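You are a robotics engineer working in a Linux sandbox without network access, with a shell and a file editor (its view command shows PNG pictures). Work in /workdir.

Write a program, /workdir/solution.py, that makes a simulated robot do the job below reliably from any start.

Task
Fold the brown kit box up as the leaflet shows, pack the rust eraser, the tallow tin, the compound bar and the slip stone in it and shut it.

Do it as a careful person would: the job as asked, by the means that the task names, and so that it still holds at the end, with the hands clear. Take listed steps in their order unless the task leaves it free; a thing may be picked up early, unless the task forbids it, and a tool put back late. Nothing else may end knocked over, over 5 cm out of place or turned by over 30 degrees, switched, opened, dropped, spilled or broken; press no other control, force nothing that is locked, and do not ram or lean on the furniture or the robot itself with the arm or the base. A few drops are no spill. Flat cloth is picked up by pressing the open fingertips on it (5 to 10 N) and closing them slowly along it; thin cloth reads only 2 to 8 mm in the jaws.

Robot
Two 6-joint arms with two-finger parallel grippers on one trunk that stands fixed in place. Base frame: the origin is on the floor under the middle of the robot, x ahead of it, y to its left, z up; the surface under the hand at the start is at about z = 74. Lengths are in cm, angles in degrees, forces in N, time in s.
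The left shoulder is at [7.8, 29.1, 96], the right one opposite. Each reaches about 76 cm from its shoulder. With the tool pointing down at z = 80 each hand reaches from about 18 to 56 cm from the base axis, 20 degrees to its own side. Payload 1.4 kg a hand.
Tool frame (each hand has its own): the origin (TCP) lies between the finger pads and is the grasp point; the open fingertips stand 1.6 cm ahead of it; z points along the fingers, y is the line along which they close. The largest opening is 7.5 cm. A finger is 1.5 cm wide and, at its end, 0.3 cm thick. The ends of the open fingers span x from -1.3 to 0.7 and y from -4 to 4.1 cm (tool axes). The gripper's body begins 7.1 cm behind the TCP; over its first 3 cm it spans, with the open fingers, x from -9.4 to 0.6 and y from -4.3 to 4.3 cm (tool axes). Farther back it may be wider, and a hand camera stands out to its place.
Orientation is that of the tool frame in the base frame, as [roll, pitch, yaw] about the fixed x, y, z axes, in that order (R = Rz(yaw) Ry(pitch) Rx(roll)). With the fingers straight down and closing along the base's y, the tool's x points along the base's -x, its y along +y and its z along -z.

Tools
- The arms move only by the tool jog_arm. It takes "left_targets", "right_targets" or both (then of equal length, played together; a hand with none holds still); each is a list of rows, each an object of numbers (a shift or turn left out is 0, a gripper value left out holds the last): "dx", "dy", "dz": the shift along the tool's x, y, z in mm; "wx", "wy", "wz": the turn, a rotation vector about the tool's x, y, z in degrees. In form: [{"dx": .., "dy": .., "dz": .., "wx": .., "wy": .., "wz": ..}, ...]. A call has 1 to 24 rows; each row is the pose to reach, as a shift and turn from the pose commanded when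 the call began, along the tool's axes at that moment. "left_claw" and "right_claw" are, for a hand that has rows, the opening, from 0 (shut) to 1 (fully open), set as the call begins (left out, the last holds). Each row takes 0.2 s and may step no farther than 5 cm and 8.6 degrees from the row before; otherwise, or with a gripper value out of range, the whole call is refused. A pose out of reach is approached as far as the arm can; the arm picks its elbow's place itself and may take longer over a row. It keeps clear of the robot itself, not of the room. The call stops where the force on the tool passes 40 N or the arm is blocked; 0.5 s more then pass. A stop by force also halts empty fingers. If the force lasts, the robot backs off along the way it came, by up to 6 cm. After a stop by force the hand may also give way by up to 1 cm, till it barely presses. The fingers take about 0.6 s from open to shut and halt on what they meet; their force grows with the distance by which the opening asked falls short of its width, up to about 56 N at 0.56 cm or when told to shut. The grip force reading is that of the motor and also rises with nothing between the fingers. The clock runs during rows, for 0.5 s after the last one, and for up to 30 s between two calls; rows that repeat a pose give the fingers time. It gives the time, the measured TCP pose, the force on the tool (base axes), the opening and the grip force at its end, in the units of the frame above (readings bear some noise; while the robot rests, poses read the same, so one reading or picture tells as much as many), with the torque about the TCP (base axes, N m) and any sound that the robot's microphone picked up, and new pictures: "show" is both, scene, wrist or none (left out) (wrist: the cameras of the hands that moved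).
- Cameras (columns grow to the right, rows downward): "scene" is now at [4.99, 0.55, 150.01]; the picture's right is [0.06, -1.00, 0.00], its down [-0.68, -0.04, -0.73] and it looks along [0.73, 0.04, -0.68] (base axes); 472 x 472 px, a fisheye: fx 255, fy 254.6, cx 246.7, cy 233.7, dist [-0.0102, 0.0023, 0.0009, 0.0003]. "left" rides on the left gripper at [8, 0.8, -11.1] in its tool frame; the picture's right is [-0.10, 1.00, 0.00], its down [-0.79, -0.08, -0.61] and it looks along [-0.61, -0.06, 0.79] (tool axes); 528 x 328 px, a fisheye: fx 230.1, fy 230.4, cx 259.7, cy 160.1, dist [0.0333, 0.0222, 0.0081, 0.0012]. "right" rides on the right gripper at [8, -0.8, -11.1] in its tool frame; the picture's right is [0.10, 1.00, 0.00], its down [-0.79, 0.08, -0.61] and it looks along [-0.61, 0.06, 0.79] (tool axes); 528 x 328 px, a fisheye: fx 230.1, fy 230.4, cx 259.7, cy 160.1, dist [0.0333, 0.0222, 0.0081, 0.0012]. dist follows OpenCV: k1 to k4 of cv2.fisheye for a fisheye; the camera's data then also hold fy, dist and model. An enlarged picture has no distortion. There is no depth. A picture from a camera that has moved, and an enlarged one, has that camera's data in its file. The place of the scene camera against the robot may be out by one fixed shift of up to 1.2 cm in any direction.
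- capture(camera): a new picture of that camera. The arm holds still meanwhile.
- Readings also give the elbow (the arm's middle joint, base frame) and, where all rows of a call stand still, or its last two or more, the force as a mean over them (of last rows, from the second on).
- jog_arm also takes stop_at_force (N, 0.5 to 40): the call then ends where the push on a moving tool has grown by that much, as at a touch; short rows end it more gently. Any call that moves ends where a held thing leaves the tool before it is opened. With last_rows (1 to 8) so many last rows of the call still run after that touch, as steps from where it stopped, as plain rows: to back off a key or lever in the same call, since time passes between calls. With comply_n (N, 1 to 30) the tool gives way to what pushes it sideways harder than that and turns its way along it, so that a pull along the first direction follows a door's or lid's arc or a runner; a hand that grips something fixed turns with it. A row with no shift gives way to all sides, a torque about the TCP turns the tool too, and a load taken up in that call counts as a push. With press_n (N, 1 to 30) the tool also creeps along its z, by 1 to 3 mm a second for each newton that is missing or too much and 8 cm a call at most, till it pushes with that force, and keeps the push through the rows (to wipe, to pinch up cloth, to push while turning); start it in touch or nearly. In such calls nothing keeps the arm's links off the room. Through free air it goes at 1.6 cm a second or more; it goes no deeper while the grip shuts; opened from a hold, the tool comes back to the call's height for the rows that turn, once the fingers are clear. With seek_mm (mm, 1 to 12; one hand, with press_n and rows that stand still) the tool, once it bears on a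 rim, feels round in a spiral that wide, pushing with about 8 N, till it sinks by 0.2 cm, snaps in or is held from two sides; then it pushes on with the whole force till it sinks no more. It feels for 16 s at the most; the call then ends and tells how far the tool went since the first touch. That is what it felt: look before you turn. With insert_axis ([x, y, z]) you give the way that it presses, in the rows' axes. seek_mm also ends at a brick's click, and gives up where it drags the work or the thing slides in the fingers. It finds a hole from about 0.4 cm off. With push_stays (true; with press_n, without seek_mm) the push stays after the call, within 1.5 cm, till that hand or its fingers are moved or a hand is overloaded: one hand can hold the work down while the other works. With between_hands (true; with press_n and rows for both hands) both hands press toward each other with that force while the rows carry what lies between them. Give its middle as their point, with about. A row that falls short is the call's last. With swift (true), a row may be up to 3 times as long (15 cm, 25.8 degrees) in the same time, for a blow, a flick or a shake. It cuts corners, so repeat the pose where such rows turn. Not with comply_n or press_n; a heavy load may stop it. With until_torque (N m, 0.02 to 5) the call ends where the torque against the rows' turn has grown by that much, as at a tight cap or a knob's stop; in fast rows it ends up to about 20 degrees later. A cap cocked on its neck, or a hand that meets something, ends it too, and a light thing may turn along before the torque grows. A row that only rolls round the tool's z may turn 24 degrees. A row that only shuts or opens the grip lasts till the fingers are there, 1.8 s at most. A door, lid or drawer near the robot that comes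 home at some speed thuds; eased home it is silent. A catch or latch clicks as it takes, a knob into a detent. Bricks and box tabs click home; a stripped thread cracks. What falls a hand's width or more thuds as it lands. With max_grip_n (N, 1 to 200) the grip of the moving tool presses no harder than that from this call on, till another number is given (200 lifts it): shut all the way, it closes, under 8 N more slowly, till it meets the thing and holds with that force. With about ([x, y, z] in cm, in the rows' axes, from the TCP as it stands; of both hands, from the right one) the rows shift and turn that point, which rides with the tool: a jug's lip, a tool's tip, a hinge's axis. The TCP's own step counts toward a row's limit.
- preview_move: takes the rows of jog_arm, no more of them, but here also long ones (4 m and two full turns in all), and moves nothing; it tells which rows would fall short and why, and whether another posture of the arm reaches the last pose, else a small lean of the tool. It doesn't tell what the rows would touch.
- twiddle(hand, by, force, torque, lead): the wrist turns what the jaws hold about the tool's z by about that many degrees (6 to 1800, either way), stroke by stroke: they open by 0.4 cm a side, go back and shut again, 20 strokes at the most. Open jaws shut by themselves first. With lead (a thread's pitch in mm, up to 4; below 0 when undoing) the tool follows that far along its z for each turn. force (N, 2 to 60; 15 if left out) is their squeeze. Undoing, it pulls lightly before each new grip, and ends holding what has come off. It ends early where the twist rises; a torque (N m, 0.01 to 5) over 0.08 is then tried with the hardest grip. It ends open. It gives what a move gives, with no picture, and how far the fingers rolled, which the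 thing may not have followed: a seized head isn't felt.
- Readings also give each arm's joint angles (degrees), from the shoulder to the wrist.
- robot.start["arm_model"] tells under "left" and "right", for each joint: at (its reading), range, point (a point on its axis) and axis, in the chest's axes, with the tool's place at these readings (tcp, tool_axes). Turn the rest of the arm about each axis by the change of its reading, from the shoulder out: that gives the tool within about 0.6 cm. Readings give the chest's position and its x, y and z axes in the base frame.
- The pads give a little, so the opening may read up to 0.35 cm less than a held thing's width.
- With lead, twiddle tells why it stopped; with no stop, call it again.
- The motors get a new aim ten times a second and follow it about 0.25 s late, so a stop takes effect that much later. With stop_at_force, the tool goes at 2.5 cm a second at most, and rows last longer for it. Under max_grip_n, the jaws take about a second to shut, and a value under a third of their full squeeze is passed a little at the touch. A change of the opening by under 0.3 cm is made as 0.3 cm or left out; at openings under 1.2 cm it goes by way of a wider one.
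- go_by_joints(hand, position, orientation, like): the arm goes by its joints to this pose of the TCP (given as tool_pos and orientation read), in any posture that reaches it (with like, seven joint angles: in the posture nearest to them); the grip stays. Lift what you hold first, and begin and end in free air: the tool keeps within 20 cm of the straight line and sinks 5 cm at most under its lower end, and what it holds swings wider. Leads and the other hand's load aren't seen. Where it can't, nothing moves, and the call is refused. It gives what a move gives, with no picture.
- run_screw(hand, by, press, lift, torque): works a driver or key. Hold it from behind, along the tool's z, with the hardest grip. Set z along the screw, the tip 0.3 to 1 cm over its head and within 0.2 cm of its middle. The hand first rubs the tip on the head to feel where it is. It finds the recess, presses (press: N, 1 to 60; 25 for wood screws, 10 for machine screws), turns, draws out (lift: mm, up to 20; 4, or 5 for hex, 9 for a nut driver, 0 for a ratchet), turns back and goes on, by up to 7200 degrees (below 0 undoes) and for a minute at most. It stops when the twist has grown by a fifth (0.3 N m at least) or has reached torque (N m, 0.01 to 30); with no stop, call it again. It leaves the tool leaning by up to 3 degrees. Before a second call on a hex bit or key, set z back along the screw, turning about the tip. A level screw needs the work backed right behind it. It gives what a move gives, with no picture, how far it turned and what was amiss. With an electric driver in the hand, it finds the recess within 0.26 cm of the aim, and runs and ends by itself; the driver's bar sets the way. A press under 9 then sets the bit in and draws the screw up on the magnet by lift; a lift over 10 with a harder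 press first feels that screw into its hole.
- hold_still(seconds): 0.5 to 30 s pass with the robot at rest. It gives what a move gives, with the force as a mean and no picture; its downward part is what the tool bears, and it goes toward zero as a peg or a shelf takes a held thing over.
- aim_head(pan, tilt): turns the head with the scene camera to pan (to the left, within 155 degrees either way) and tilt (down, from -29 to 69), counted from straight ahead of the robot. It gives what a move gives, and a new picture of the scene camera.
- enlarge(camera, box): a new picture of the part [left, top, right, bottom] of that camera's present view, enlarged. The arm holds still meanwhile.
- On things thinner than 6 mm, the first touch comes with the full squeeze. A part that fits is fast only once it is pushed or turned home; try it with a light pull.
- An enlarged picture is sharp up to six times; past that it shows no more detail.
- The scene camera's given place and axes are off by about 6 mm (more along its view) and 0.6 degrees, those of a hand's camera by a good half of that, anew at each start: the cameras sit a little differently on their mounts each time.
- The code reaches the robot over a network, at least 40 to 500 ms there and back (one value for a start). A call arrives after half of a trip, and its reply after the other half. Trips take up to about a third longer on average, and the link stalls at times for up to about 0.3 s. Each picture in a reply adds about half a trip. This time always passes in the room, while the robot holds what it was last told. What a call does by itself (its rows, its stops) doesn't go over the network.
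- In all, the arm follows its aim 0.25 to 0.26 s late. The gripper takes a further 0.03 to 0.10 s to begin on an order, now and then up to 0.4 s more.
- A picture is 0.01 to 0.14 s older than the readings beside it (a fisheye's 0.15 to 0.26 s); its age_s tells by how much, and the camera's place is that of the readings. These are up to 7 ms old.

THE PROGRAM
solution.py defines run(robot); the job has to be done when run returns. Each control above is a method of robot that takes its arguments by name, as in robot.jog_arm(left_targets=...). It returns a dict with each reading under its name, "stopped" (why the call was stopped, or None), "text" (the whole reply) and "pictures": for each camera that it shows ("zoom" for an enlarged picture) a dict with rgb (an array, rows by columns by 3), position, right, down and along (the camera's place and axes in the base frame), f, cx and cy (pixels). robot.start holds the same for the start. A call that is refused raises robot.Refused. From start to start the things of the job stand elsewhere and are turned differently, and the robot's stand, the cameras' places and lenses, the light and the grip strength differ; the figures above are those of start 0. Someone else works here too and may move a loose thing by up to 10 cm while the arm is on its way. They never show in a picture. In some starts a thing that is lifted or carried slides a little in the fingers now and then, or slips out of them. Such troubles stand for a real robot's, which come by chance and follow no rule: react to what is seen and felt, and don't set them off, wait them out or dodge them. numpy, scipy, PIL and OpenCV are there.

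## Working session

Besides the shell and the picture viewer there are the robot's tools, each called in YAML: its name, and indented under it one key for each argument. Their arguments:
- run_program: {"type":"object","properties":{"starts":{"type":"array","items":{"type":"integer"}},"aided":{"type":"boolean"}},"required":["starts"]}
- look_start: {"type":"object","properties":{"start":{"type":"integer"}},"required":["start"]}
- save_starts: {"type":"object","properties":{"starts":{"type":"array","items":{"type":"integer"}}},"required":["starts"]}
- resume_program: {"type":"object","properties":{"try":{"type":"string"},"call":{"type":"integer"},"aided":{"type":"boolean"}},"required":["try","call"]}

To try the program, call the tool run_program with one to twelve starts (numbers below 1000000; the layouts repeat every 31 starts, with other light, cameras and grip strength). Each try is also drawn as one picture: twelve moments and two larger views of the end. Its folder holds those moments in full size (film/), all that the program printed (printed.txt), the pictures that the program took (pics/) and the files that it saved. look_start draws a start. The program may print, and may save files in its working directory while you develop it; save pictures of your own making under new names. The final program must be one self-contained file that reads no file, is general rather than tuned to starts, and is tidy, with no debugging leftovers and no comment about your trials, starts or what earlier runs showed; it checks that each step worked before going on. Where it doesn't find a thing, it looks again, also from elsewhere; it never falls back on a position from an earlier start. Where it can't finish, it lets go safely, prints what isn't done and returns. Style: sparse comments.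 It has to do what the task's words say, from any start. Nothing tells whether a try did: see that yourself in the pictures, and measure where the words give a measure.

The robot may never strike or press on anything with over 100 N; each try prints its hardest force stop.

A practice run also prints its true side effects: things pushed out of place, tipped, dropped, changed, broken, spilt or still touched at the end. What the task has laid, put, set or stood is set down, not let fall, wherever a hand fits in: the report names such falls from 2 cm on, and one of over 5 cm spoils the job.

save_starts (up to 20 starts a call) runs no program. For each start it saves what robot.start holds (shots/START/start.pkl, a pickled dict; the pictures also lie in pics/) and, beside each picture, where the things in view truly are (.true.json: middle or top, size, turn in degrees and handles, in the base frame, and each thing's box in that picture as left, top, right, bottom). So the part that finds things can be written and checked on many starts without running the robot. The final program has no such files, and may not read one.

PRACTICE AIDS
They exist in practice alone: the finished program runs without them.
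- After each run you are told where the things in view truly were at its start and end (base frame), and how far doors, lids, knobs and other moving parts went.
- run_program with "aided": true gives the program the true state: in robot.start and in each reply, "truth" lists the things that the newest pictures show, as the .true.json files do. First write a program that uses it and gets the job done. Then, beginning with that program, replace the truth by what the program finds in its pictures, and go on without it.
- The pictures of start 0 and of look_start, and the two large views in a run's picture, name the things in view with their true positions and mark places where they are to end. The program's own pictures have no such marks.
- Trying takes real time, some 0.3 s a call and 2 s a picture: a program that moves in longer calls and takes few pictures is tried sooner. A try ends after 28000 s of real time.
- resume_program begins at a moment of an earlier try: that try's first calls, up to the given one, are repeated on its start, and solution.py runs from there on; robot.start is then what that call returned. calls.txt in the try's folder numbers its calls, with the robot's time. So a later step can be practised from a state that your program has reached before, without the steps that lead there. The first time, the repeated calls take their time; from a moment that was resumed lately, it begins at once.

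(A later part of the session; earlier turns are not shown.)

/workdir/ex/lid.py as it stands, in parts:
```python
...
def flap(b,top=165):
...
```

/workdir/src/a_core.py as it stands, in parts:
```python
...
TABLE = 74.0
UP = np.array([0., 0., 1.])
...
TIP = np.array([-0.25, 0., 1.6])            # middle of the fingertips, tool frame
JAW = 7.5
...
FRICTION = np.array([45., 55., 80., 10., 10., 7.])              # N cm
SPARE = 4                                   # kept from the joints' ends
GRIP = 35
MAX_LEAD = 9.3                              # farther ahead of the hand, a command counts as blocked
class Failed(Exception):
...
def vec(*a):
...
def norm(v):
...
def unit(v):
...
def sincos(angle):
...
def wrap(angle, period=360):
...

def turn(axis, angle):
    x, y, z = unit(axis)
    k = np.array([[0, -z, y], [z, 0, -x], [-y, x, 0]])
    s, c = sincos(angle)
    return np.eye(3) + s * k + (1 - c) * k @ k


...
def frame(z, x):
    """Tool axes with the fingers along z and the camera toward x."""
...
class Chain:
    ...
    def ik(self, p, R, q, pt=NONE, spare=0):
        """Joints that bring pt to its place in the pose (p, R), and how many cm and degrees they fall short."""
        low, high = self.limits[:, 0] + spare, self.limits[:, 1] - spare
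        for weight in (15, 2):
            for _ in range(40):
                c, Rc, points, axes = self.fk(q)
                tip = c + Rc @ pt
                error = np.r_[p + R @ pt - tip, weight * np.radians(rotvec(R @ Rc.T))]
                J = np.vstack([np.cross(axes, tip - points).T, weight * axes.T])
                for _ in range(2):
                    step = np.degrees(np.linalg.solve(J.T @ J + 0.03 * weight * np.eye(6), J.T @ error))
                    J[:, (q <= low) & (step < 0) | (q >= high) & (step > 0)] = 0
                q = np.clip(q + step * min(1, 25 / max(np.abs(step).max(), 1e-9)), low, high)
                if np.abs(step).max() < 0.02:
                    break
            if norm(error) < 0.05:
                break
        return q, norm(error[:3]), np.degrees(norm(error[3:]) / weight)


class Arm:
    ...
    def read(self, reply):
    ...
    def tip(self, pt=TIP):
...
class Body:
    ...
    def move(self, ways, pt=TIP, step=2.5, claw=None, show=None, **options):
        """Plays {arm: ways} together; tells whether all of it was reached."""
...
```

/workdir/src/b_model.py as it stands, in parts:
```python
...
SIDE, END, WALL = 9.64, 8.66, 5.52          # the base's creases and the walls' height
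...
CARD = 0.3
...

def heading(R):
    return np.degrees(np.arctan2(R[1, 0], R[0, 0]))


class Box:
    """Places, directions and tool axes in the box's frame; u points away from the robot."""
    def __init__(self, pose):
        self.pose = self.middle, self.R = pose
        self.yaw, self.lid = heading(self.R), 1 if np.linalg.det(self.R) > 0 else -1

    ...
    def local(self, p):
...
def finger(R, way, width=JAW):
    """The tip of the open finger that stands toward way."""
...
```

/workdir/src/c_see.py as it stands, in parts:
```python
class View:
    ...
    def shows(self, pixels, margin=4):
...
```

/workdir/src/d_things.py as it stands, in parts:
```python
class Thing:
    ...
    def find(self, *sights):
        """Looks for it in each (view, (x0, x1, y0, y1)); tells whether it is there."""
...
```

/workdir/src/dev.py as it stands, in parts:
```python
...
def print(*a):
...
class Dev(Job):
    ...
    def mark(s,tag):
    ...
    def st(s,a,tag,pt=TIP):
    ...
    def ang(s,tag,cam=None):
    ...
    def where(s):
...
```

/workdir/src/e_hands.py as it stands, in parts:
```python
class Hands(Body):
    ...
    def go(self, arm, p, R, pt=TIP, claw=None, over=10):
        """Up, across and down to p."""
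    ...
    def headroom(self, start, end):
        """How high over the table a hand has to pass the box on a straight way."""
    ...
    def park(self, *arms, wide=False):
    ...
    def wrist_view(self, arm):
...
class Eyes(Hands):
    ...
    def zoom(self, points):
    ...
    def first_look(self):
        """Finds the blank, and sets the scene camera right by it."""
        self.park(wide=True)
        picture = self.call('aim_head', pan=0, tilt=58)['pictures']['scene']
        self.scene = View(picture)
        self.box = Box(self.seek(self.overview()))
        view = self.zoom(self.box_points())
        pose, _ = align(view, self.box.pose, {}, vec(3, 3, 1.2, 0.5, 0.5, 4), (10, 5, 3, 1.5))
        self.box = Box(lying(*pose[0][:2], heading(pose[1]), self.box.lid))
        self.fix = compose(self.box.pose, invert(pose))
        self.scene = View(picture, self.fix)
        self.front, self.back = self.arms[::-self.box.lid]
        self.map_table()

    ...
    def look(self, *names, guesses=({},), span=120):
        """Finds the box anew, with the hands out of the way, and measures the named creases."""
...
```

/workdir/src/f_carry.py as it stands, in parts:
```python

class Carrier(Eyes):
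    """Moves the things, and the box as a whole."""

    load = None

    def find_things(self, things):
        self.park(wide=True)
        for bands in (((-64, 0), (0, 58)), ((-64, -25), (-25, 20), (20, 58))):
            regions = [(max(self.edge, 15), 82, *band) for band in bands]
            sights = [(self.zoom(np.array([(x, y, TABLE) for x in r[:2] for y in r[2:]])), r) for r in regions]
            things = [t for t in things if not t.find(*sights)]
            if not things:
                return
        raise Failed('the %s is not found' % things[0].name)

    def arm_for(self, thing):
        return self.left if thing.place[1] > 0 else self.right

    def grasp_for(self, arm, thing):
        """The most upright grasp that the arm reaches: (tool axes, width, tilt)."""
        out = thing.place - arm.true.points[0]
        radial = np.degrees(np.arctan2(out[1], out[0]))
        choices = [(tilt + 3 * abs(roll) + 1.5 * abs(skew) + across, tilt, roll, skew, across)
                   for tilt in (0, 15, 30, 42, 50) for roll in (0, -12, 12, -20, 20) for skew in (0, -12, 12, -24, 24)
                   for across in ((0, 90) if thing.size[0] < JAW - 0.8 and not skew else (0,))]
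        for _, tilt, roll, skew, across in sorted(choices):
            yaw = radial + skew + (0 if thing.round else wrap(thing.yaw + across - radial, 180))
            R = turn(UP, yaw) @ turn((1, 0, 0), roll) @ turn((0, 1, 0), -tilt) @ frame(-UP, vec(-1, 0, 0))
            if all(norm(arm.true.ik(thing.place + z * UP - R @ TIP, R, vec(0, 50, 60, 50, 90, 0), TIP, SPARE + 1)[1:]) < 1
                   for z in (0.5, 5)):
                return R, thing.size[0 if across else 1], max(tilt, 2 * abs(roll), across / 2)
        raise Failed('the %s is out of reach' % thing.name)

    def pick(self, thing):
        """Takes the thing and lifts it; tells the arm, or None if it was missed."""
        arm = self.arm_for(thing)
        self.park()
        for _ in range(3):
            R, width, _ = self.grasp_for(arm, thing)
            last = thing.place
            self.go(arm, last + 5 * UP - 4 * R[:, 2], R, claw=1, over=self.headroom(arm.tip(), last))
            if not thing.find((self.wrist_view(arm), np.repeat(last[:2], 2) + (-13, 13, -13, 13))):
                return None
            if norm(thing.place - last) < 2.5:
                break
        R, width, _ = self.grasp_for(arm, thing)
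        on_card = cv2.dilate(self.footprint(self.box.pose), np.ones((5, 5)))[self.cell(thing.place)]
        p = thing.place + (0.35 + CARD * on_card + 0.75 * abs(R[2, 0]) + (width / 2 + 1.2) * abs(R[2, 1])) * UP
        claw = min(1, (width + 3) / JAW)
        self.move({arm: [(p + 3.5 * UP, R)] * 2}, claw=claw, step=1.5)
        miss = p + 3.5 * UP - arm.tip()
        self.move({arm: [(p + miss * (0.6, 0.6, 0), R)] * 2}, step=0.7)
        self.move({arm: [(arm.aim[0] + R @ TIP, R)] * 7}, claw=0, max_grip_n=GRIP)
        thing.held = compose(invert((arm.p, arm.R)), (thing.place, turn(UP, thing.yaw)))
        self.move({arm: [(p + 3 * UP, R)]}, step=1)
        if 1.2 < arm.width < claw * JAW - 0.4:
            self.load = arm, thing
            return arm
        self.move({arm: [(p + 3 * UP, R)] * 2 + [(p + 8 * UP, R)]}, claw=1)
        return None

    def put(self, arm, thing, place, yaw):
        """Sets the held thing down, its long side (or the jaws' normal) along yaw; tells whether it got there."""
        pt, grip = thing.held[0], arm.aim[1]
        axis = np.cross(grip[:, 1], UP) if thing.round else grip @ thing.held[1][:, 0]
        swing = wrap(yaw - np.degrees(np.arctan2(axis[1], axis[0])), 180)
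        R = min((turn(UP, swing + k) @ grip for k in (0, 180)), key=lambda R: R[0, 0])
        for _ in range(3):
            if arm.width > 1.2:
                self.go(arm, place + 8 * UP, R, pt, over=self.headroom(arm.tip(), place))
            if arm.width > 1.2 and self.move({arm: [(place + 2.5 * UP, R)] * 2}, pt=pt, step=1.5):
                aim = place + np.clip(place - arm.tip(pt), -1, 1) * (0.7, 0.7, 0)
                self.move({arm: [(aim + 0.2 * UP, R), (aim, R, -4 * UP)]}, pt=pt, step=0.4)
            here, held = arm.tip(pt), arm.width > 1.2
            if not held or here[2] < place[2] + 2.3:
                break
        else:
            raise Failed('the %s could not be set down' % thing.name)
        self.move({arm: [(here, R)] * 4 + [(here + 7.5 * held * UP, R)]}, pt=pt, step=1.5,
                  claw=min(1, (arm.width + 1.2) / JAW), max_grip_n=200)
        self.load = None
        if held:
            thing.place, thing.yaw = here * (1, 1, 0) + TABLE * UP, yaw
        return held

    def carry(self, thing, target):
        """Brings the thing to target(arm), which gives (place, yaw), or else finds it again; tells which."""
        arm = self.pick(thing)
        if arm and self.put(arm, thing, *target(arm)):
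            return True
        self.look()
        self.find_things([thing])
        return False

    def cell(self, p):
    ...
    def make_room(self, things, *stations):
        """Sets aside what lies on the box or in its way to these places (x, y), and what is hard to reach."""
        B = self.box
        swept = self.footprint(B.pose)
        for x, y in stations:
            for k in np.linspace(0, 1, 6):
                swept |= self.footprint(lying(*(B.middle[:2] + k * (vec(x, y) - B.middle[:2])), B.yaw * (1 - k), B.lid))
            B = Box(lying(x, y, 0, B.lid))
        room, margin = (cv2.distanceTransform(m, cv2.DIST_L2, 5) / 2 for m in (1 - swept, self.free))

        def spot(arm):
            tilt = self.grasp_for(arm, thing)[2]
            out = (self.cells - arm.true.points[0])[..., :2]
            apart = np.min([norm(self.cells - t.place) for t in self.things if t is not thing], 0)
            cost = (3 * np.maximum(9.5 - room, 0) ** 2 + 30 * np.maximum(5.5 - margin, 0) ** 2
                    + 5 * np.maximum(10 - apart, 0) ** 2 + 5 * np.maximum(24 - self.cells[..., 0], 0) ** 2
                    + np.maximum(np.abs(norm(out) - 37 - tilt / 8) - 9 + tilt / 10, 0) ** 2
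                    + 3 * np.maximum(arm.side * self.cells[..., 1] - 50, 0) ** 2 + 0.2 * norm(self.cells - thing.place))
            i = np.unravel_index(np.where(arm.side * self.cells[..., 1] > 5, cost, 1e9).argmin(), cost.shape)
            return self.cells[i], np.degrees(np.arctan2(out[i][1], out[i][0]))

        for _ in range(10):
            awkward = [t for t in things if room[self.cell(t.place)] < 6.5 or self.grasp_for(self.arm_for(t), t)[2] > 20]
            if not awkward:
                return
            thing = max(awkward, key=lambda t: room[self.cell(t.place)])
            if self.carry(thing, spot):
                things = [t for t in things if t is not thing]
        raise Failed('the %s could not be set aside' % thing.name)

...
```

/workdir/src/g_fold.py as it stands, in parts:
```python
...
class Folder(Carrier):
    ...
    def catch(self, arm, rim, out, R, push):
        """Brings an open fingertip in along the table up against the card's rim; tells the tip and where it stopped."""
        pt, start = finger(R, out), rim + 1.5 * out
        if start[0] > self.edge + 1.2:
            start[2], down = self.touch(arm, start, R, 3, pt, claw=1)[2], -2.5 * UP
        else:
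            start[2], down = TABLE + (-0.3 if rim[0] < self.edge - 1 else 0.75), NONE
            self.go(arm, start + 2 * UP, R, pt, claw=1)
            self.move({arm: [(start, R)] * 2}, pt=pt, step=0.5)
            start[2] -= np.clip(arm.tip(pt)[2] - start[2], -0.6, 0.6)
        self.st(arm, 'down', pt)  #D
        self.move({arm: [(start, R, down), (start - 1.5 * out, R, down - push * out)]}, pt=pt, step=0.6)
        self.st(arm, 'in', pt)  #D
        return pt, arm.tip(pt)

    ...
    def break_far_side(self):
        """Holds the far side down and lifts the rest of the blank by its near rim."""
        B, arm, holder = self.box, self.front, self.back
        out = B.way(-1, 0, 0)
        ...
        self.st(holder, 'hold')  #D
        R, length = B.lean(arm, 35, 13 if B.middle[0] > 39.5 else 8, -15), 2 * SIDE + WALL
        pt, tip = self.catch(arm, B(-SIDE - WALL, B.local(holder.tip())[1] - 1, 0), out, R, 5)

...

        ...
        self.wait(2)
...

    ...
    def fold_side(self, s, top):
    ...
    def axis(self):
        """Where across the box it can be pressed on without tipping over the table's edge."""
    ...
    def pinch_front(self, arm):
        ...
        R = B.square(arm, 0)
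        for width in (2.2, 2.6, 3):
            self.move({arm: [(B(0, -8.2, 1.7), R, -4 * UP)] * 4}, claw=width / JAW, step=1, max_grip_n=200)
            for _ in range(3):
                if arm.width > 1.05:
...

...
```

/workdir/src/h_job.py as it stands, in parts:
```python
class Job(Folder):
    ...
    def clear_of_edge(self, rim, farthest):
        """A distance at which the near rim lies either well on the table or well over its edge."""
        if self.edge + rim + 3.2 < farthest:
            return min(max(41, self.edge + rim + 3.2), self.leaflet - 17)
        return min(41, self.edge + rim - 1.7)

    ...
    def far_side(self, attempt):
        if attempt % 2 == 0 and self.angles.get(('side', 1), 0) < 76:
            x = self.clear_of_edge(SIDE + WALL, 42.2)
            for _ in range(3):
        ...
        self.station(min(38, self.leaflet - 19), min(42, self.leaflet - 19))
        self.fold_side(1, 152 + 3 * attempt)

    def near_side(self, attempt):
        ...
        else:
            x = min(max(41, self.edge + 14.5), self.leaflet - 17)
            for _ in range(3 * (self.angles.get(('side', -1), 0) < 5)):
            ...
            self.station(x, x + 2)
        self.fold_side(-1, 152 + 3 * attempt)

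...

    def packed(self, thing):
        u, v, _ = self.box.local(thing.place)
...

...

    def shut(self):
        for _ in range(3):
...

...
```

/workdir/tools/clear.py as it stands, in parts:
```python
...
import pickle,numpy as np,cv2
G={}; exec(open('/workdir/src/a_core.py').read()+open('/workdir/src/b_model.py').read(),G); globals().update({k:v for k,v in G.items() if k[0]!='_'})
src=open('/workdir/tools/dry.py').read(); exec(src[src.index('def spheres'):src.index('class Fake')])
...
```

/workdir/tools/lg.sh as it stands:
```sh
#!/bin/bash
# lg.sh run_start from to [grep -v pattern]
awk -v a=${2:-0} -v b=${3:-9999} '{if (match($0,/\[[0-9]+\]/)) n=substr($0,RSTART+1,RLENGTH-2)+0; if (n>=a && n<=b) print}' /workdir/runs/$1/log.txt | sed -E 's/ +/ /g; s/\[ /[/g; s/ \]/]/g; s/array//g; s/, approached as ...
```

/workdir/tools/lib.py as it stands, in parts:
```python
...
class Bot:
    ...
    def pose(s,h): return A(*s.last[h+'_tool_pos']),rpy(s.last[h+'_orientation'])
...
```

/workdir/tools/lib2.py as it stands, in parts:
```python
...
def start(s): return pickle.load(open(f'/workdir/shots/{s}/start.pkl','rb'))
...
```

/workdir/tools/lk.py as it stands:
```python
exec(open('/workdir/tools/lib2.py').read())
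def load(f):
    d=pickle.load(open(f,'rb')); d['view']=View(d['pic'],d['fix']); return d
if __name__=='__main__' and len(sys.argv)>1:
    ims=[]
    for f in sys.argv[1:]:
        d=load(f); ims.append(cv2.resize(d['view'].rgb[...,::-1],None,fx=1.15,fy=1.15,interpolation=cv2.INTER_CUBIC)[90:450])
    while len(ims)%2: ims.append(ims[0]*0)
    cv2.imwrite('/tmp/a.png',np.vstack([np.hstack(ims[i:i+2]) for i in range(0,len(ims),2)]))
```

```bash
cd /workdir; python3 - <<'E'
import re
p='src/f_carry.py'; s=open(p).read()
s=s.replace("""                self.go(arm, place + 8 * UP, R, pt, over=self.headroom(arm.tip(), place))
""","""                self.go(arm, place + 8 * UP, R, pt, over=self.headroom(arm.tip(), place))
                self.st(arm, 'above', pt); print('     q', arm.q, 'z', R[:, 2], 'x', R[:, 0], 'pt', pt)  #D
""")
s=s.replace("""            here, held = arm.tip(pt), arm.width > 1.2
""","""            here, held = arm.tip(pt), arm.width > 1.2
            self.st(arm, 'down', pt); self.ang('put', 'scene'); self.where()  #D
""")
open(p,'w').write(s)
E
python3 tools/mk.py @068_start5:raised
```

```text
/workdir/runs/068_start5/mark_raised_584.pkl
```

resume_program:
  try: "068_start5"
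  call: 584
  aided: true

```text
start 5: the program ran to its end; ended at 1325 s after 98 calls; force stops 2, the hardest at 40 N; side effects: none; picture: runs/069_start5/film.png
truly, at the start (base frame, cm): brown kit box middle [52.1, 3.3, 74.1], turned 23.0 degrees; rust eraser middle [73.7, 44.6, 75.0], turned 52.0 degrees; brown kit box inside top [52.0, 3.5, 74.3], turned 23.0 degrees; tallow tin middle [54.4, -45.9, 75.0], turned 108.0 degrees; compound bar middle [44.1, 33.0, 75.3], turned 144.0 degrees; slip stone middle [68.3, -43.2, 74.9], turned 129.0 degrees; brown kit box left lid wing middle [32.8, 19.8, 74.1], turned to 0.0 degrees (shut 90.0, open 0.0); brown kit box left back ear middle [36.3, 8.8, 74.1], turned to 0.0 degrees (shut 90.0, open 0.0); brown kit box lid middle [43.3, 23.9, 74.1], turned to -0.0 degrees (shut 90.0, open 0.0); brown kit box back wall middle [47.6, 13.9, 74.1], turned to 0.0 degrees (shut 90.0, open 0.0); brown kit box left side middle [40.7, -1.5, 74.1], turned to 0.0 degrees (shut 90.0, open 0.0); brown kit box lid flap middle [39.2, 33.5, 74.1], turned to 0.0 degrees (shut 90.0, open 0.0); brown kit box right lid wing middle [53.6, 28.7, 74.1], turned to 0.0 degrees (shut 90.0, open 0.0); brown kit box right back ear middle [59.1, 18.6, 74.1], turned to 0.0 degrees (shut 90.0, open 0.0); brown kit box left front ear middle [45.1, -11.9, 74.1], turned to 0.0 degrees (shut 90.0, open 0.0); brown kit box right side middle [63.5, 8.2, 74.1], turned to -0.0 degrees (shut 90.0, open 0.0)
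truly, at the end (base frame, cm): brown kit box middle [42.5, -4.5, 74.1], turned -3.0 degrees; brown kit box wall top middle [42.1, -12.9, 79.7], turned to 81.5 degrees (shut 90.0, open 0.0); brown kit box left front ear middle [35.3, -12.5, 76.9], turned to 89.6 degrees (shut 90.0, open 0.0); brown kit box front wall middle [42.0, -13.2, 76.9], turned to 89.5 degrees (shut 90.0, open 0.0); brown kit box lid flap middle [42.1, -12.0, 77.6], turned to 88.2 degrees (shut 90.0, open 0.0); brown kit box inner wall middle [42.1, -12.5, 77.0], turned to 97.7 degrees (shut 90.0, open 0.0); brown kit box left lid wing middle [33.5, -3.7, 77.6], turned to 94.4 degrees (shut 90.0, open 0.0); brown kit box left side middle [32.9, -4.0, 76.9], turned to 89.2 degrees (shut 90.0, open 0.0); brown kit box lid middle [42.6, -3.8, 79.8], turned to 91.5 degrees (shut 90.0, open 0.0); brown kit box left back ear middle [36.3, 4.2, 76.9], turned to 89.5 degrees (shut 90.0, open 0.0); brown kit box back wall middle [43.0, 4.2, 76.9], turned to 87.7 degrees (shut 90.0, open 0.0)
truly, parts that move: brown kit box left lid wing turns from 90 (shut) to 0 (open) degrees: 0 at the start, -2.6 to 163.3 on the way, 94.4 at the end; brown kit box left back ear turns from 90 (shut) to 0 (open) degrees: 0 at the start, -68.3 to 166.1 on the way, 89.5 at the end; brown kit box lid turns from 90 (shut) to 0 (open) degrees: -0 at the start, -0.6 to 91.5 on the way, 91.5 at the end; brown kit box back wall turns from 90 (shut) to 0 (open) degrees: 0 at the start, -5.8 to 90.4 on the way, 87.7 at the end; brown kit box left side turns from 90 (shut) to 0 (open) degrees: 0 at the start, -2.3 to 157.9 on the way, 89.2 at the end; brown kit box lid flap turns from 90 (shut) to 0 (open) degrees: 0 at the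 start, -0.1 to 116.2 on the way, 88.2 at the end; brown kit box right lid wing turns from 90 (shut) to 0 (open) degrees: 0 at the start, 0 to 168.1 on the way, 94.8 at the end; brown kit box right back ear turns from 90 (shut) to 0 (open) degrees: 0 at the start, -16.2 to 166.8 on the way, 89.3 at the end
```

```bash
cd /workdir; tools/lg.sh 069_start5 584 650 | head -50 | cut -c1-220; ls runs/069_start5/pics | head -30
```

```text
[589] look (43.1 -6.3 -5) q=0.99 : | 43.1 -6.7 -5 
[600] above l at [-3.9 2.7 8.2] off [0 0 -0.1] F [-0.2 -0.3 0.6] w 3.79
 q [45.1 56.5 50 68.2 92.2 37.8] z [-0 0 -1] x [-1 0.1 0] pt [-0.2 0.1 2.9]
[602] down l at [-3.8 3 0.4] off [0.4 0.1 0.1] F [-0.8 -0.3 -4.4] w 3.79
[603] put: | 43.1 -6.7 -5 
 eraser [-4.9 3.2 1.3] 0 tilt 1 tin [14.7 -38.1 1] -67 bar [-5.5 53.8 1] 32 stone [10.7 -28.3 0.9] -2
[606] look (43.0 -6.2 -5) q=0.99 : | 43.1 -6.7 -5 
[613] above r at [3.9 -2.5 8.5] off [0 -0 0.2] F [0.2 0.1 -0.9] w 5.1
 q [26.4 40.2 79.7 47 95.6 27.9] z [0.3 -0 -1] x [-1 0.1 -0.3] pt [-0 -0 2.3]
[615] down r at [3.6 -2.7 0.2] off [-0.3 -0.1 -0.1] F [0.5 0.1 -3.8] w 5.1
[616] put: | 43.1 -6.7 -5 
 eraser [-4.9 3.2 1.3] 0 tin [3.6 -2.9 1.3] -53 tilt 1 bar [-5.5 53.8 1] 32 stone [10.7 -28.3 0.9] -2
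[619] look (43.0 -6.2 -5) q=0.99 : | 43.1 -6.8 -5 
[626] above l at [4 3.8 9.1] off [0.1 0.5 0.8] F [-2.1 -0 -5.3] w 2.94
 q [38.6 66.8 28.2 71.4 91.9 31.8] z [-0 0 -1] x [-1 0.1 0] pt [0.1 0 2.7]
 [627] stopped in row 5 (left hand): the force on the tool passed its limit at 40 N (the readings
[627] down l at [3 4.1 3.3] off [0 0 -0] F [-0 0 -0] w 2.94
[628] put: | 42.9 -6.7 -5 
 eraser [-4.9 3.2 1.3] 0 tin [3.6 -2.8 1.3] -53 bar [0.9 5.8 2.9] 1 tilt 8 stone [10.9 -28.3 0.9] -2
[629] above l at [3.2 3.8 6.7] off [-0.7 0.5 -1.6] F [-1.5 0.8 2] w 2.94
 q [39 69.7 28.1 71.5 91.8 31.8] z [-0 0 -1] x [-1 0.1 0] pt [0.1 0 2.7]
[631] down l at [3.4 3.6 0.8] off [-1.3 0.8 0.5] F [-4.2 1.4 -14.4] w 2.94
[632] put: | 42.4 -6.5 -5 
 eraser [-4.9 3.3 1.3] 0 tin [3.7 -2.8 1.3] -53 bar [3 4.2 1.9] -1 tilt 11 stone [11.4 -28.4 0.9] -2
[635] look (42.5 -5.9 -5) q=0.98 : back 40 | 42.5 -6.4 -4 
[642] above r at [-4 -3.5 8] off [-0.1 -0.2 -0.3] F [-0.3 -0.2 0.5] w 2.56
 q [28.2 37.2 87.8 54.9 87.8 30.6] z [-0 0 -1] x [-1 0.1 -0] pt [-0.4 -0 1.9]
[644] down r at [-3.9 -3.4 0.1] off [0.1 -0.1 -0.2] F [-0.1 0 -3.2] w 2.56
[645] put: ear++ 85 | 42.5 -6.4 -4 
 eraser [-4.9 3.3 1.3] 0 tin [3.6 -2.9 1.3] -53 bar [2.7 4.7 1.3] -3 stone [-4 -3.6 1.2] 0 tilt 1
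 eraser [-4.9 3.3 1.3] 0 tin [3.6 -2.9 1.3] -53 bar [2.7 4.7 1.3] -3 stone [-4 -3.6 1.2] 0
MARK packed 652
642_zoom.json
642_zoom.png
644_zoom.json
644_zoom.png
645_zoom.json
645_zoom.png
647_zoom.json
647_zoom.png
649_left.json
649_left.png
651_left.json
651_left.png
653_left.json
653_left.png
661_scene.json
661_scene.png
664_zoom.json
664_zoom.png
666_right.json
666_right.png
674_scene.json
674_scene.png
677_zoom.json
677_zoom.png
679_left.json
679_left.png
686_scene.json
686_scene.png
690_scene.json
690_scene.png
```

```bash
cd /workdir; python3 - <<'E'
import pickle,json,glob,numpy as np
s=pickle.load(open('shots/5/start.pkl','rb'))
m=s['arm_model']['left']; print(m['range']); print(np.round(m['point'],1).tolist()); print(m['tcp'])
for k in range(31):
    out={}
    for f in glob.glob('shots/%d/pics/*.true.json'%k):
        d=json.load(open(f)); d=d if isinstance(d,list) else d.get('things',d)
        for t in d:
            if t['name'] in('rust eraser','tallow tin','compound bar','slip stone'): out[t['name'].split()[1]]=np.round(t['centre'][:2]).astype(int).tolist()
    print(k,*[out.get(n) for n in('eraser','bar','tin','stone')])
E
```

```text
[[-148.0, 173.0], [-88.0, 118.0], [0.0, 0.0], [2.0, 175.0], [-88.0, 88.0], [2.0, 178.0], [-118.0, 118.0]]
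[[6.0, 30.0, -4.1], [7.7, 29.0, 0.0], [7.7, 29.0, 0.0], [13.0, 26.0, 25.7], [34.8, 13.5, 28.4], [38.3, 11.5, 21.1], [34.9, 13.4, 17.5]]
[30.69, 13.4, 4.33]
0 [41, 33] [57, 34] [45, -47] [49, -35]
1 [29, 30] [46, 40] [33, -40] [56, -34]
2 [31, 45] [46, 33] [31, -45] [34, -33]
3 [45, 41] [36, 33] [38, -40] [50, -39]
4 [47, 44] [32, 38] [57, -43] [34, -35]
5 [74, 45] [44, 33] [54, -46] [68, -43]
6 [60, 19] [45, 24] [33, -39] [37, -50]
7 [52, 44] [38, 51] [45, -22] [52, -36]
8 [60, 27] [33, 32] [54, -35] [57, -42]
9 [46, 31] [28, 36] [32, -35] [59, -35]
10 [68, 35] [36, 32] [34, -31] [49, -29]
11 [50, 44] [42, 40] [59, -24] [61, -41]
12 [37, 41] [34, 24] [55, -41] [44, -34]
13 [71, 36] [45, 32] [41, -49] [56, -40]
14 [46, 39] [50, 28] [45, -41] [65, -46]
15 [34, 34] [55, 24] [31, -32] [53, -26]
16 [48, 37] [51, 24] [53, -48] [54, -57]
17 [26, 38] [30, 25] [27, -39] [47, -41]
18 [47, 40] [57, 36] [41, -29] [45, -36]
19 [49, 44] [31, 41] [54, -24] [28, -36]
20 [31, 33] [49, 29] [30, -51] [29, -32]
21 [40, 26] [59, 32] [42, -43] [56, -40]
22 [51, 40] [58, 51] [51, -34] [56, -25]
23 [48, 39] [40, 46] [30, -30] [50, -25]
24 [57, 39] [50, 50] [43, -37] [54, -32]
25 [29, 32] [40, 28] [36, -45] [51, -51]
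26 [41, 35] [29, 34] [32, -45] [44, -35]
27 [52, 22] [43, 29] [26, -40] [48, -51]
28 [42, 19] [56, 22] [49, -45] [60, -44]
29 [38, 27] [63, 21] [32, -41] [51, -46]
30 [47, 44] [34, 36] [37, -22] [45, -31]
```

```bash
cd /workdir; python3 - <<'E'
from PIL import Image
import glob
fs=sorted(glob.glob('runs/069_start5/pics/6[23]*scene.png')); print(fs)
ims=[Image.open(f).crop((130,90,400,330)).resize((540,480)) for f in fs[:2]]
W=Image.new('RGB',(1080,480))
for i,im in enumerate(ims): W.paste(im,(540*i,0))
W.save('/tmp/a.png')
E
```

```text
[]
```

View /tmp/a.png

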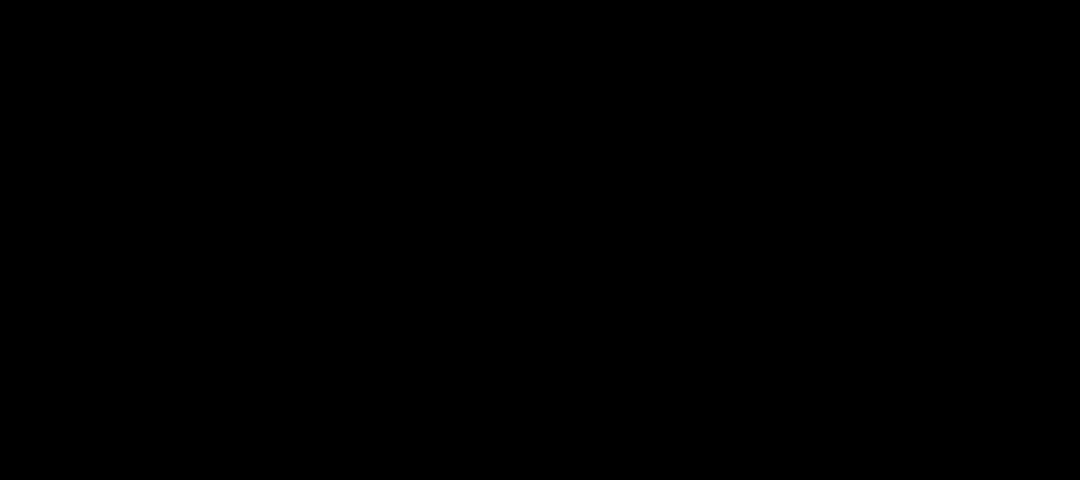

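```bash
cd /workdir; cp -r src /tmp/src_bak4; python3 - <<'E'
def sub(p,*pairs):
    p='src/'+p; s=open(p).read()
    for a,b in pairs:
        assert s.count(a)==1,(p,a,s.count(a))
        s=s.replace(a,b)
    open(p,'w').write(s)
sub('a_core.py',
("SPARE = 4                                   # kept from the joints' ends\n","SPARE = np.array([(4, -4), (4, -4), (38, -4), (4, -4), (4, -4), (4, -4)])   # off the joints' ends, and the elbow bent\n"),
("low, high = self.limits[:, 0] + spare, self.limits[:, 1] - spare","low, high = (self.limits + spare).T"),
("def turn(axis, angle):","def bearing(v):\n    return np.degrees(np.arctan2(v[1], v[0]))\n\n\ndef turn(axis, angle):"))
sub('b_model.py',
("""def heading(R):
    return np.degrees(np.arctan2(R[1, 0], R[0, 0]))


""",""),("heading(self.R)","bearing(self.R[:, 0])"))
sub('e_hands.py',("heading(pose[1])","bearing(pose[1][:, 0])"))
s=open('src/f_carry.py').read()
a=s.index("    def find_things"); b=s.index("    def pick(self")
s=s[:a]+'''    def find_things(self, things):
        self.park(wide=True)
        for bands in (((-64, 0), (0, 58)), ((-64, -25), (-25, 20), (20, 58))):
            regions = [(max(self.edge, 15), 82, *band) for band in bands]
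            sights = [(self.zoom(np.array([(x, y, TABLE) for x in r[:2] for y in r[2:]])), r) for r in regions]
            things = [t for t in things if not t.find(*sights)]
            if not things:
                return
        for thing in things:
            places = [thing.place, self.box.middle] + [vec(x, y, TABLE) for y in (35, -35, 10, -10) for x in (35, 55)]
            if not any(thing.find(self.peer(place)) for place in places if place is not None):
                raise Failed('the %s is not found' % thing.name)

    def peer(self, place):
        """Looks at a place with a hand's camera; tells the view and the region that it shows."""
        arm = self.arm_for(place)
        self.park()
        out = (place - arm.true.points[0]) * (1, 1, 0)
        p = place - unit(out) * max(norm(out) - 50, 0) + vec(-2, 0, 14)
        self.go(arm, p, frame(vec(max(norm(out) - 45, 0) / 30, 0, -1), vec(-1, 0, 0)), claw=1, over=self.headroom(arm.tip(), p))
        return self.wrist_view(arm), around(place)

    def arm_for(self, place):
        return self.left if place[1] > 0 else self.right

    def grasp_for(self, arm, thing, *goal):
        """The most upright grasp in which the arm reaches the thing and its goal (place, yaw): (tool axes, width, tilt)."""
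        def reached(place, R):
            return all(norm(arm.true.ik(place + z * UP - R @ TIP, R, vec(0, 50, 60, 50, 90, 0), TIP, 1.1 * SPARE)[1:]) < 1
                       for z in (0.5, 6))

        radial = bearing(thing.place - arm.true.points[0])
        choices = [(tilt + 3 * abs(roll) + 1.5 * abs(skew) + across, tilt, roll, skew, across)
                   for tilt in (0, 15, 30, 42, 50) for roll in (0, -12, 12, -20, 20) for skew in (0, -12, 12, -24, 24)
                   for across in ((0, 90) if thing.size[0] < JAW - 0.8 and not skew else (0,))]
        for _, tilt, roll, skew, across in sorted(choices):
            yaw = radial + skew + (0 if thing.round else wrap(thing.yaw + across - radial, 180))
            R = turn(UP, yaw) @ turn((1, 0, 0), roll) @ turn((0, 1, 0), -tilt) @ frame(-UP, vec(-1, 0, 0))
            if reached(thing.place, R) and (not goal or reached(goal[0], swung(R, goal[1] - yaw + across))):
                return R, thing.size[0 if across else 1], max(tilt, 2 * abs(roll), across / 2)
        if goal:
            return self.grasp_for(arm, thing)
        raise Failed('the %s is out of reach' % thing.name)

'''+s[b:]
s=s.replace('''

class Carrier(Eyes):''','''

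def around(place):
    return np.repeat(place[:2], 2) + (-13, 13, -13, 13)


def swung(R, angle):
    """The tool's axes turned about the vertical by angle, or by half a turn more: with the camera toward the robot."""
    return min((turn(UP, angle + k) @ R for k in (0, 180)), key=lambda R: R[0, 0])


class Carrier(Eyes):''')
open('src/f_carry.py','w').write(s)
sub('f_carry.py',
('''    def pick(self, thing):
        """Takes the thing and lifts it; tells the arm, or None if it was missed."""
        arm = self.arm_for(thing)
        self.park()''','''    def pick(self, arm, thing, *goal):
        """Takes the thing and lifts it; tells whether it is held."""
        self.park()'''),
("""            R, width, _ = self.grasp_for(arm, thing)
            last = thing.place
""","""            R, last = self.grasp_for(arm, thing, *goal)[0], thing.place
"""),
("""np.repeat(last[:2], 2) + (-13, 13, -13, 13))):
                return None""","""around(last))):
                return False"""),
("""        R, width, _ = self.grasp_for(arm, thing)
        on_card""","""        R, width, _ = self.grasp_for(arm, thing, *goal)
        on_card"""),
("            return arm\n","            return True\n"),("        return None\n","        return False\n"),
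("""        swing = wrap(yaw - np.degrees(np.arctan2(axis[1], axis[0])), 180)
        R = min((turn(UP, swing + k) @ grip for k in (0, 180)), key=lambda R: R[0, 0])
""","""        R = swung(grip, yaw - bearing(axis))
"""),
("""        arm = self.pick(thing)
        if arm and self.put(arm, thing, *target(arm)):
""","""        arm = self.arm_for(thing.place)
        goal = target(arm)
        if self.pick(arm, thing, *goal) and self.put(arm, thing, *goal):
"""),
("np.degrees(np.arctan2(out[i][1], out[i][0]))","bearing(out[i])"),
("self.arm_for(t), t)","self.arm_for(t.place), t)"),
("; print('     q', arm.q, 'z', R[:, 2], 'x', R[:, 0], 'pt', pt)",""),
("self.st(arm, 'down', pt); self.ang('put', 'scene'); self.where()","self.st(arm, 'down', pt)"))
s=open('src/h_job.py').read()
a=s.index("    def packed(self"); b=s.index("    def shut(self")
s=s[:a]+'''    def packed(self, thing, slack=2):
        """Tells whether the thing lies in the tray, and leaves room at the walls for the lid's wings and flap."""
        s, c = np.abs(sincos(0 if thing.round else thing.yaw - self.box.yaw))
        reach = np.abs(self.box.local(thing.place)[:2]) + np.array([(c, s), (s, c)]) @ thing.size[:2] / 2
        return (reach < vec(8.8, 7.4) + slack).all()

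    def pack(self):
        def quarter(arm):
            """A free quarter of the tray, on the side of the hand that brings the thing."""
            others = [t.place for t in self.things if t is not thing and self.packed(t)]
            return min((self.box(u, v, CARD) for u in (3.9, -3.9) for v in (3.1, -2.9)),
                       key=lambda p: sum(9 * max(5.5 - norm(p - o), 0) for o in others) - arm.side * p[1] - 0.3 * p[0]), self.box.yaw

        for attempt in range(8):
            self.find_things(self.things)
            self.where()  #D
            left = [t for t in self.things if not self.packed(t, attempt // 3)]
            if not left:
                self.mark('packed')  #D
                return
            for thing in left:
                self.look()
                if not self.packed(thing):
                    self.make_room([thing])
                self.carry(thing, quarter)
        raise Failed('the %s is not in the box' % left[0].name)

'''+s[b:]
open('src/h_job.py','w').write(s)
sub('h_job.py',
("return min(max(41, self.edge + rim + 3.2), self.leaflet - 17)","return min(max(41, self.edge + rim + 3.2), self.leaflet - 15.8)"),
("self.clear_of_edge(SIDE + WALL, 42.2)","self.clear_of_edge(SIDE + WALL, 43.6)"),
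("x = min(max(41, self.edge + 14.5), self.leaflet - 17)","x = min(max(41, self.edge + 14.5), self.leaflet - 15)"),
("self.fold_side(-1, 152 + 3 * attempt)","self.fold_side(-1, 150 + 3 * attempt)"),
("self.fold_side(1, 152 + 3 * attempt)","self.fold_side(1, 153 + 3 * attempt)"))
sub('g_fold.py',
("pt, start = finger(R, out), rim + 1.5 * out\n","gap = np.clip(rim[0] - 22.3, 0.9, 1.5)\n        pt, start = finger(R, out), rim + gap * out\n"),
("(start - 1.5 * out, R, down - push * out)","(start - gap * out, R, down - push * out)"),
("13 if B.middle[0] > 39.5 else 8","13 if B.middle[0] > 39.5 else 6"),
("""        for width in (2.2, 2.6, 3):
            self.move({arm: [(B(0, -8.2, 1.7), R, -4 * UP)] * 4}, claw=width / JAW, step=1, max_grip_n=200)
            for _ in range(3):""","""        for width in (2.2, 2.6, 2.6, 3):
            self.move({arm: [(B(0, -8.2, 1.7), R, -4 * UP)] * 4}, claw=width / JAW, step=1, max_grip_n=200)
            for _ in range(2):"""))
E
grep -n "heading" src/*.py tools/*.py | head; cat tools/dry.py | head -40; python3 tools/mk.py
```

```text
tools/gt.py:13:    print(f[5:f.rindex('/')].replace('start','')+f[-8:-4],'%.1fs'%(time.time()-t),'%5.2f %5.2f %4.1f'%(*(pose[0][:2]-b['centre'][:2]),wrap(heading(pose[1])-b['yaw'],180)),'q%.2f'%g.agreement(pose,ang),'TILT' if b['tilt'] else '',' '.join('%s %d/%d'%(nm(n),ang[n],T.get(n,0)) for n in names))
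#!/usr/bin/env python3
# kinematic dry run: dry.py x y lid 'python statements on b'
import sys
exec(open('/workdir/tools/lib2.py').read())
exec(open('/workdir/src/dev.py').read())
for f in os.environ.get('EX','').split(): exec(open(f).read())
S=start(1)
def spheres(a,q,w):
    p,R,P,X=a.true.fk(q); L=[]
    n=np.cross(X[2],P[3]-P[2]); n/=np.linalg.norm(n); n*=np.sign(n[2]) if abs(n[2])>.2 else np.sign(n[0])
    for t in np.linspace(0,1,6): L.append((*(P[2]+(P[3]-P[2])*t+n*5*(1-t)),4,0))
    for t in np.linspace(0,1,5): L.append((*(P[1]+(P[2]-P[1])*t),4.5,0))
    L+=[(*(P[4]-X[4]*1),4,1),(*(P[4]-X[4]*3),3.8,1),(*P[3],4.5,1)]
    T=[(-4.4,0,z,3.2,2) for z in(-10,-13,-16)]+[(x,y,-8,1.6,3) for x in(-8.4,-5.8,-3.2,-.6) for y in(-3,0,3)]+[(x,0,-12,1.5,4) for x in(1,4)]+[(8.4,y,-12,2.2,4) for y in(-1,1)]
    for s in(-1,1): T+=[(-.3,s*(w/2+.1),1.4,.2,5),(-1,s*(w/2+.3),0,1,5),(-4,s*(w/2+.8),-3,1.3,5),(-.8,s*(w/2+.8),-3.5,1.3,5),(-7.5,s*(w/2+1),-5.8,1.3,5)]
    L+=[(*(p+R@np.array(t[:3])),t[3],t[4]) for t in T]
    return np.array(L)
NM=['arm','wrist','roll','body','cam','finger']; TH=float(os.environ.get('TH',2))
class Dry(Dev):
    def st(s,*a,**k): pass
    ang=mark=wait=wl=st
    def look(s,*a,**k): s.park(); return s.box
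    def call(s,*a,**k): return {}
    def move(s,ways,pt=TIP,step=2.5,claw=None,**k):
        rows={a:a.path(w,pt[a] if isinstance(pt,dict) else pt,step) for a,w in ways.items()}; n=max(map(len,rows.values()))
        worst=(99,);lim=(99,);deck=(99,);low=(99,)
        for a in s.arms:
            if not hasattr(a,'qc'): a.qc=a.q
            if claw is not None and a in rows: a.width=7.5*claw
        for i in range(n):
            for a,path in rows.items():
                a.command,a.aim=path[min(i,len(path)-1)]; a.q,e,e2=a.true.ik(*a.aim[:2],a.q,TIP,4); e+=e2/10; a.qc,ec,_=a.true.ik(*a.command,a.q); a.p,a.R=a.aim[:2]
                for q,ee in((a.q,e),(a.qc,ec)):
                    m=np.minimum(q-a.true.limits[:,0],a.true.limits[:,1]-q); m[2]-=15
                    lim=min(lim,(round(m.min()-10*ee),a.name[0],'j%d'%m.argmin(),i))
            for which in('q','qc'):
                A_,B_=[spheres(a,getattr(a,which),a.width) for a in s.arms]
                d=np.linalg.norm(A_[:,None,:3]-B_[None,:,:3],axis=2)-A_[:,None,3]-B_[None,:,3]; i0,i1=np.unravel_index(d.argmin(),d.shape)
                worst=min(worst,(round(d.min(),1),which,NM[int(A_[i0,4])],NM[int(B_[i1,4])],i))
                for T in(A_,B_):
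```

```bash
cd /workdir; sed -i 's/heading(pose\[1\])/bearing(pose[1][:,0])/' tools/gt.py; python3 -c "import ast;ast.parse(open('solution.py').read())"
```

```text
(no output)
```

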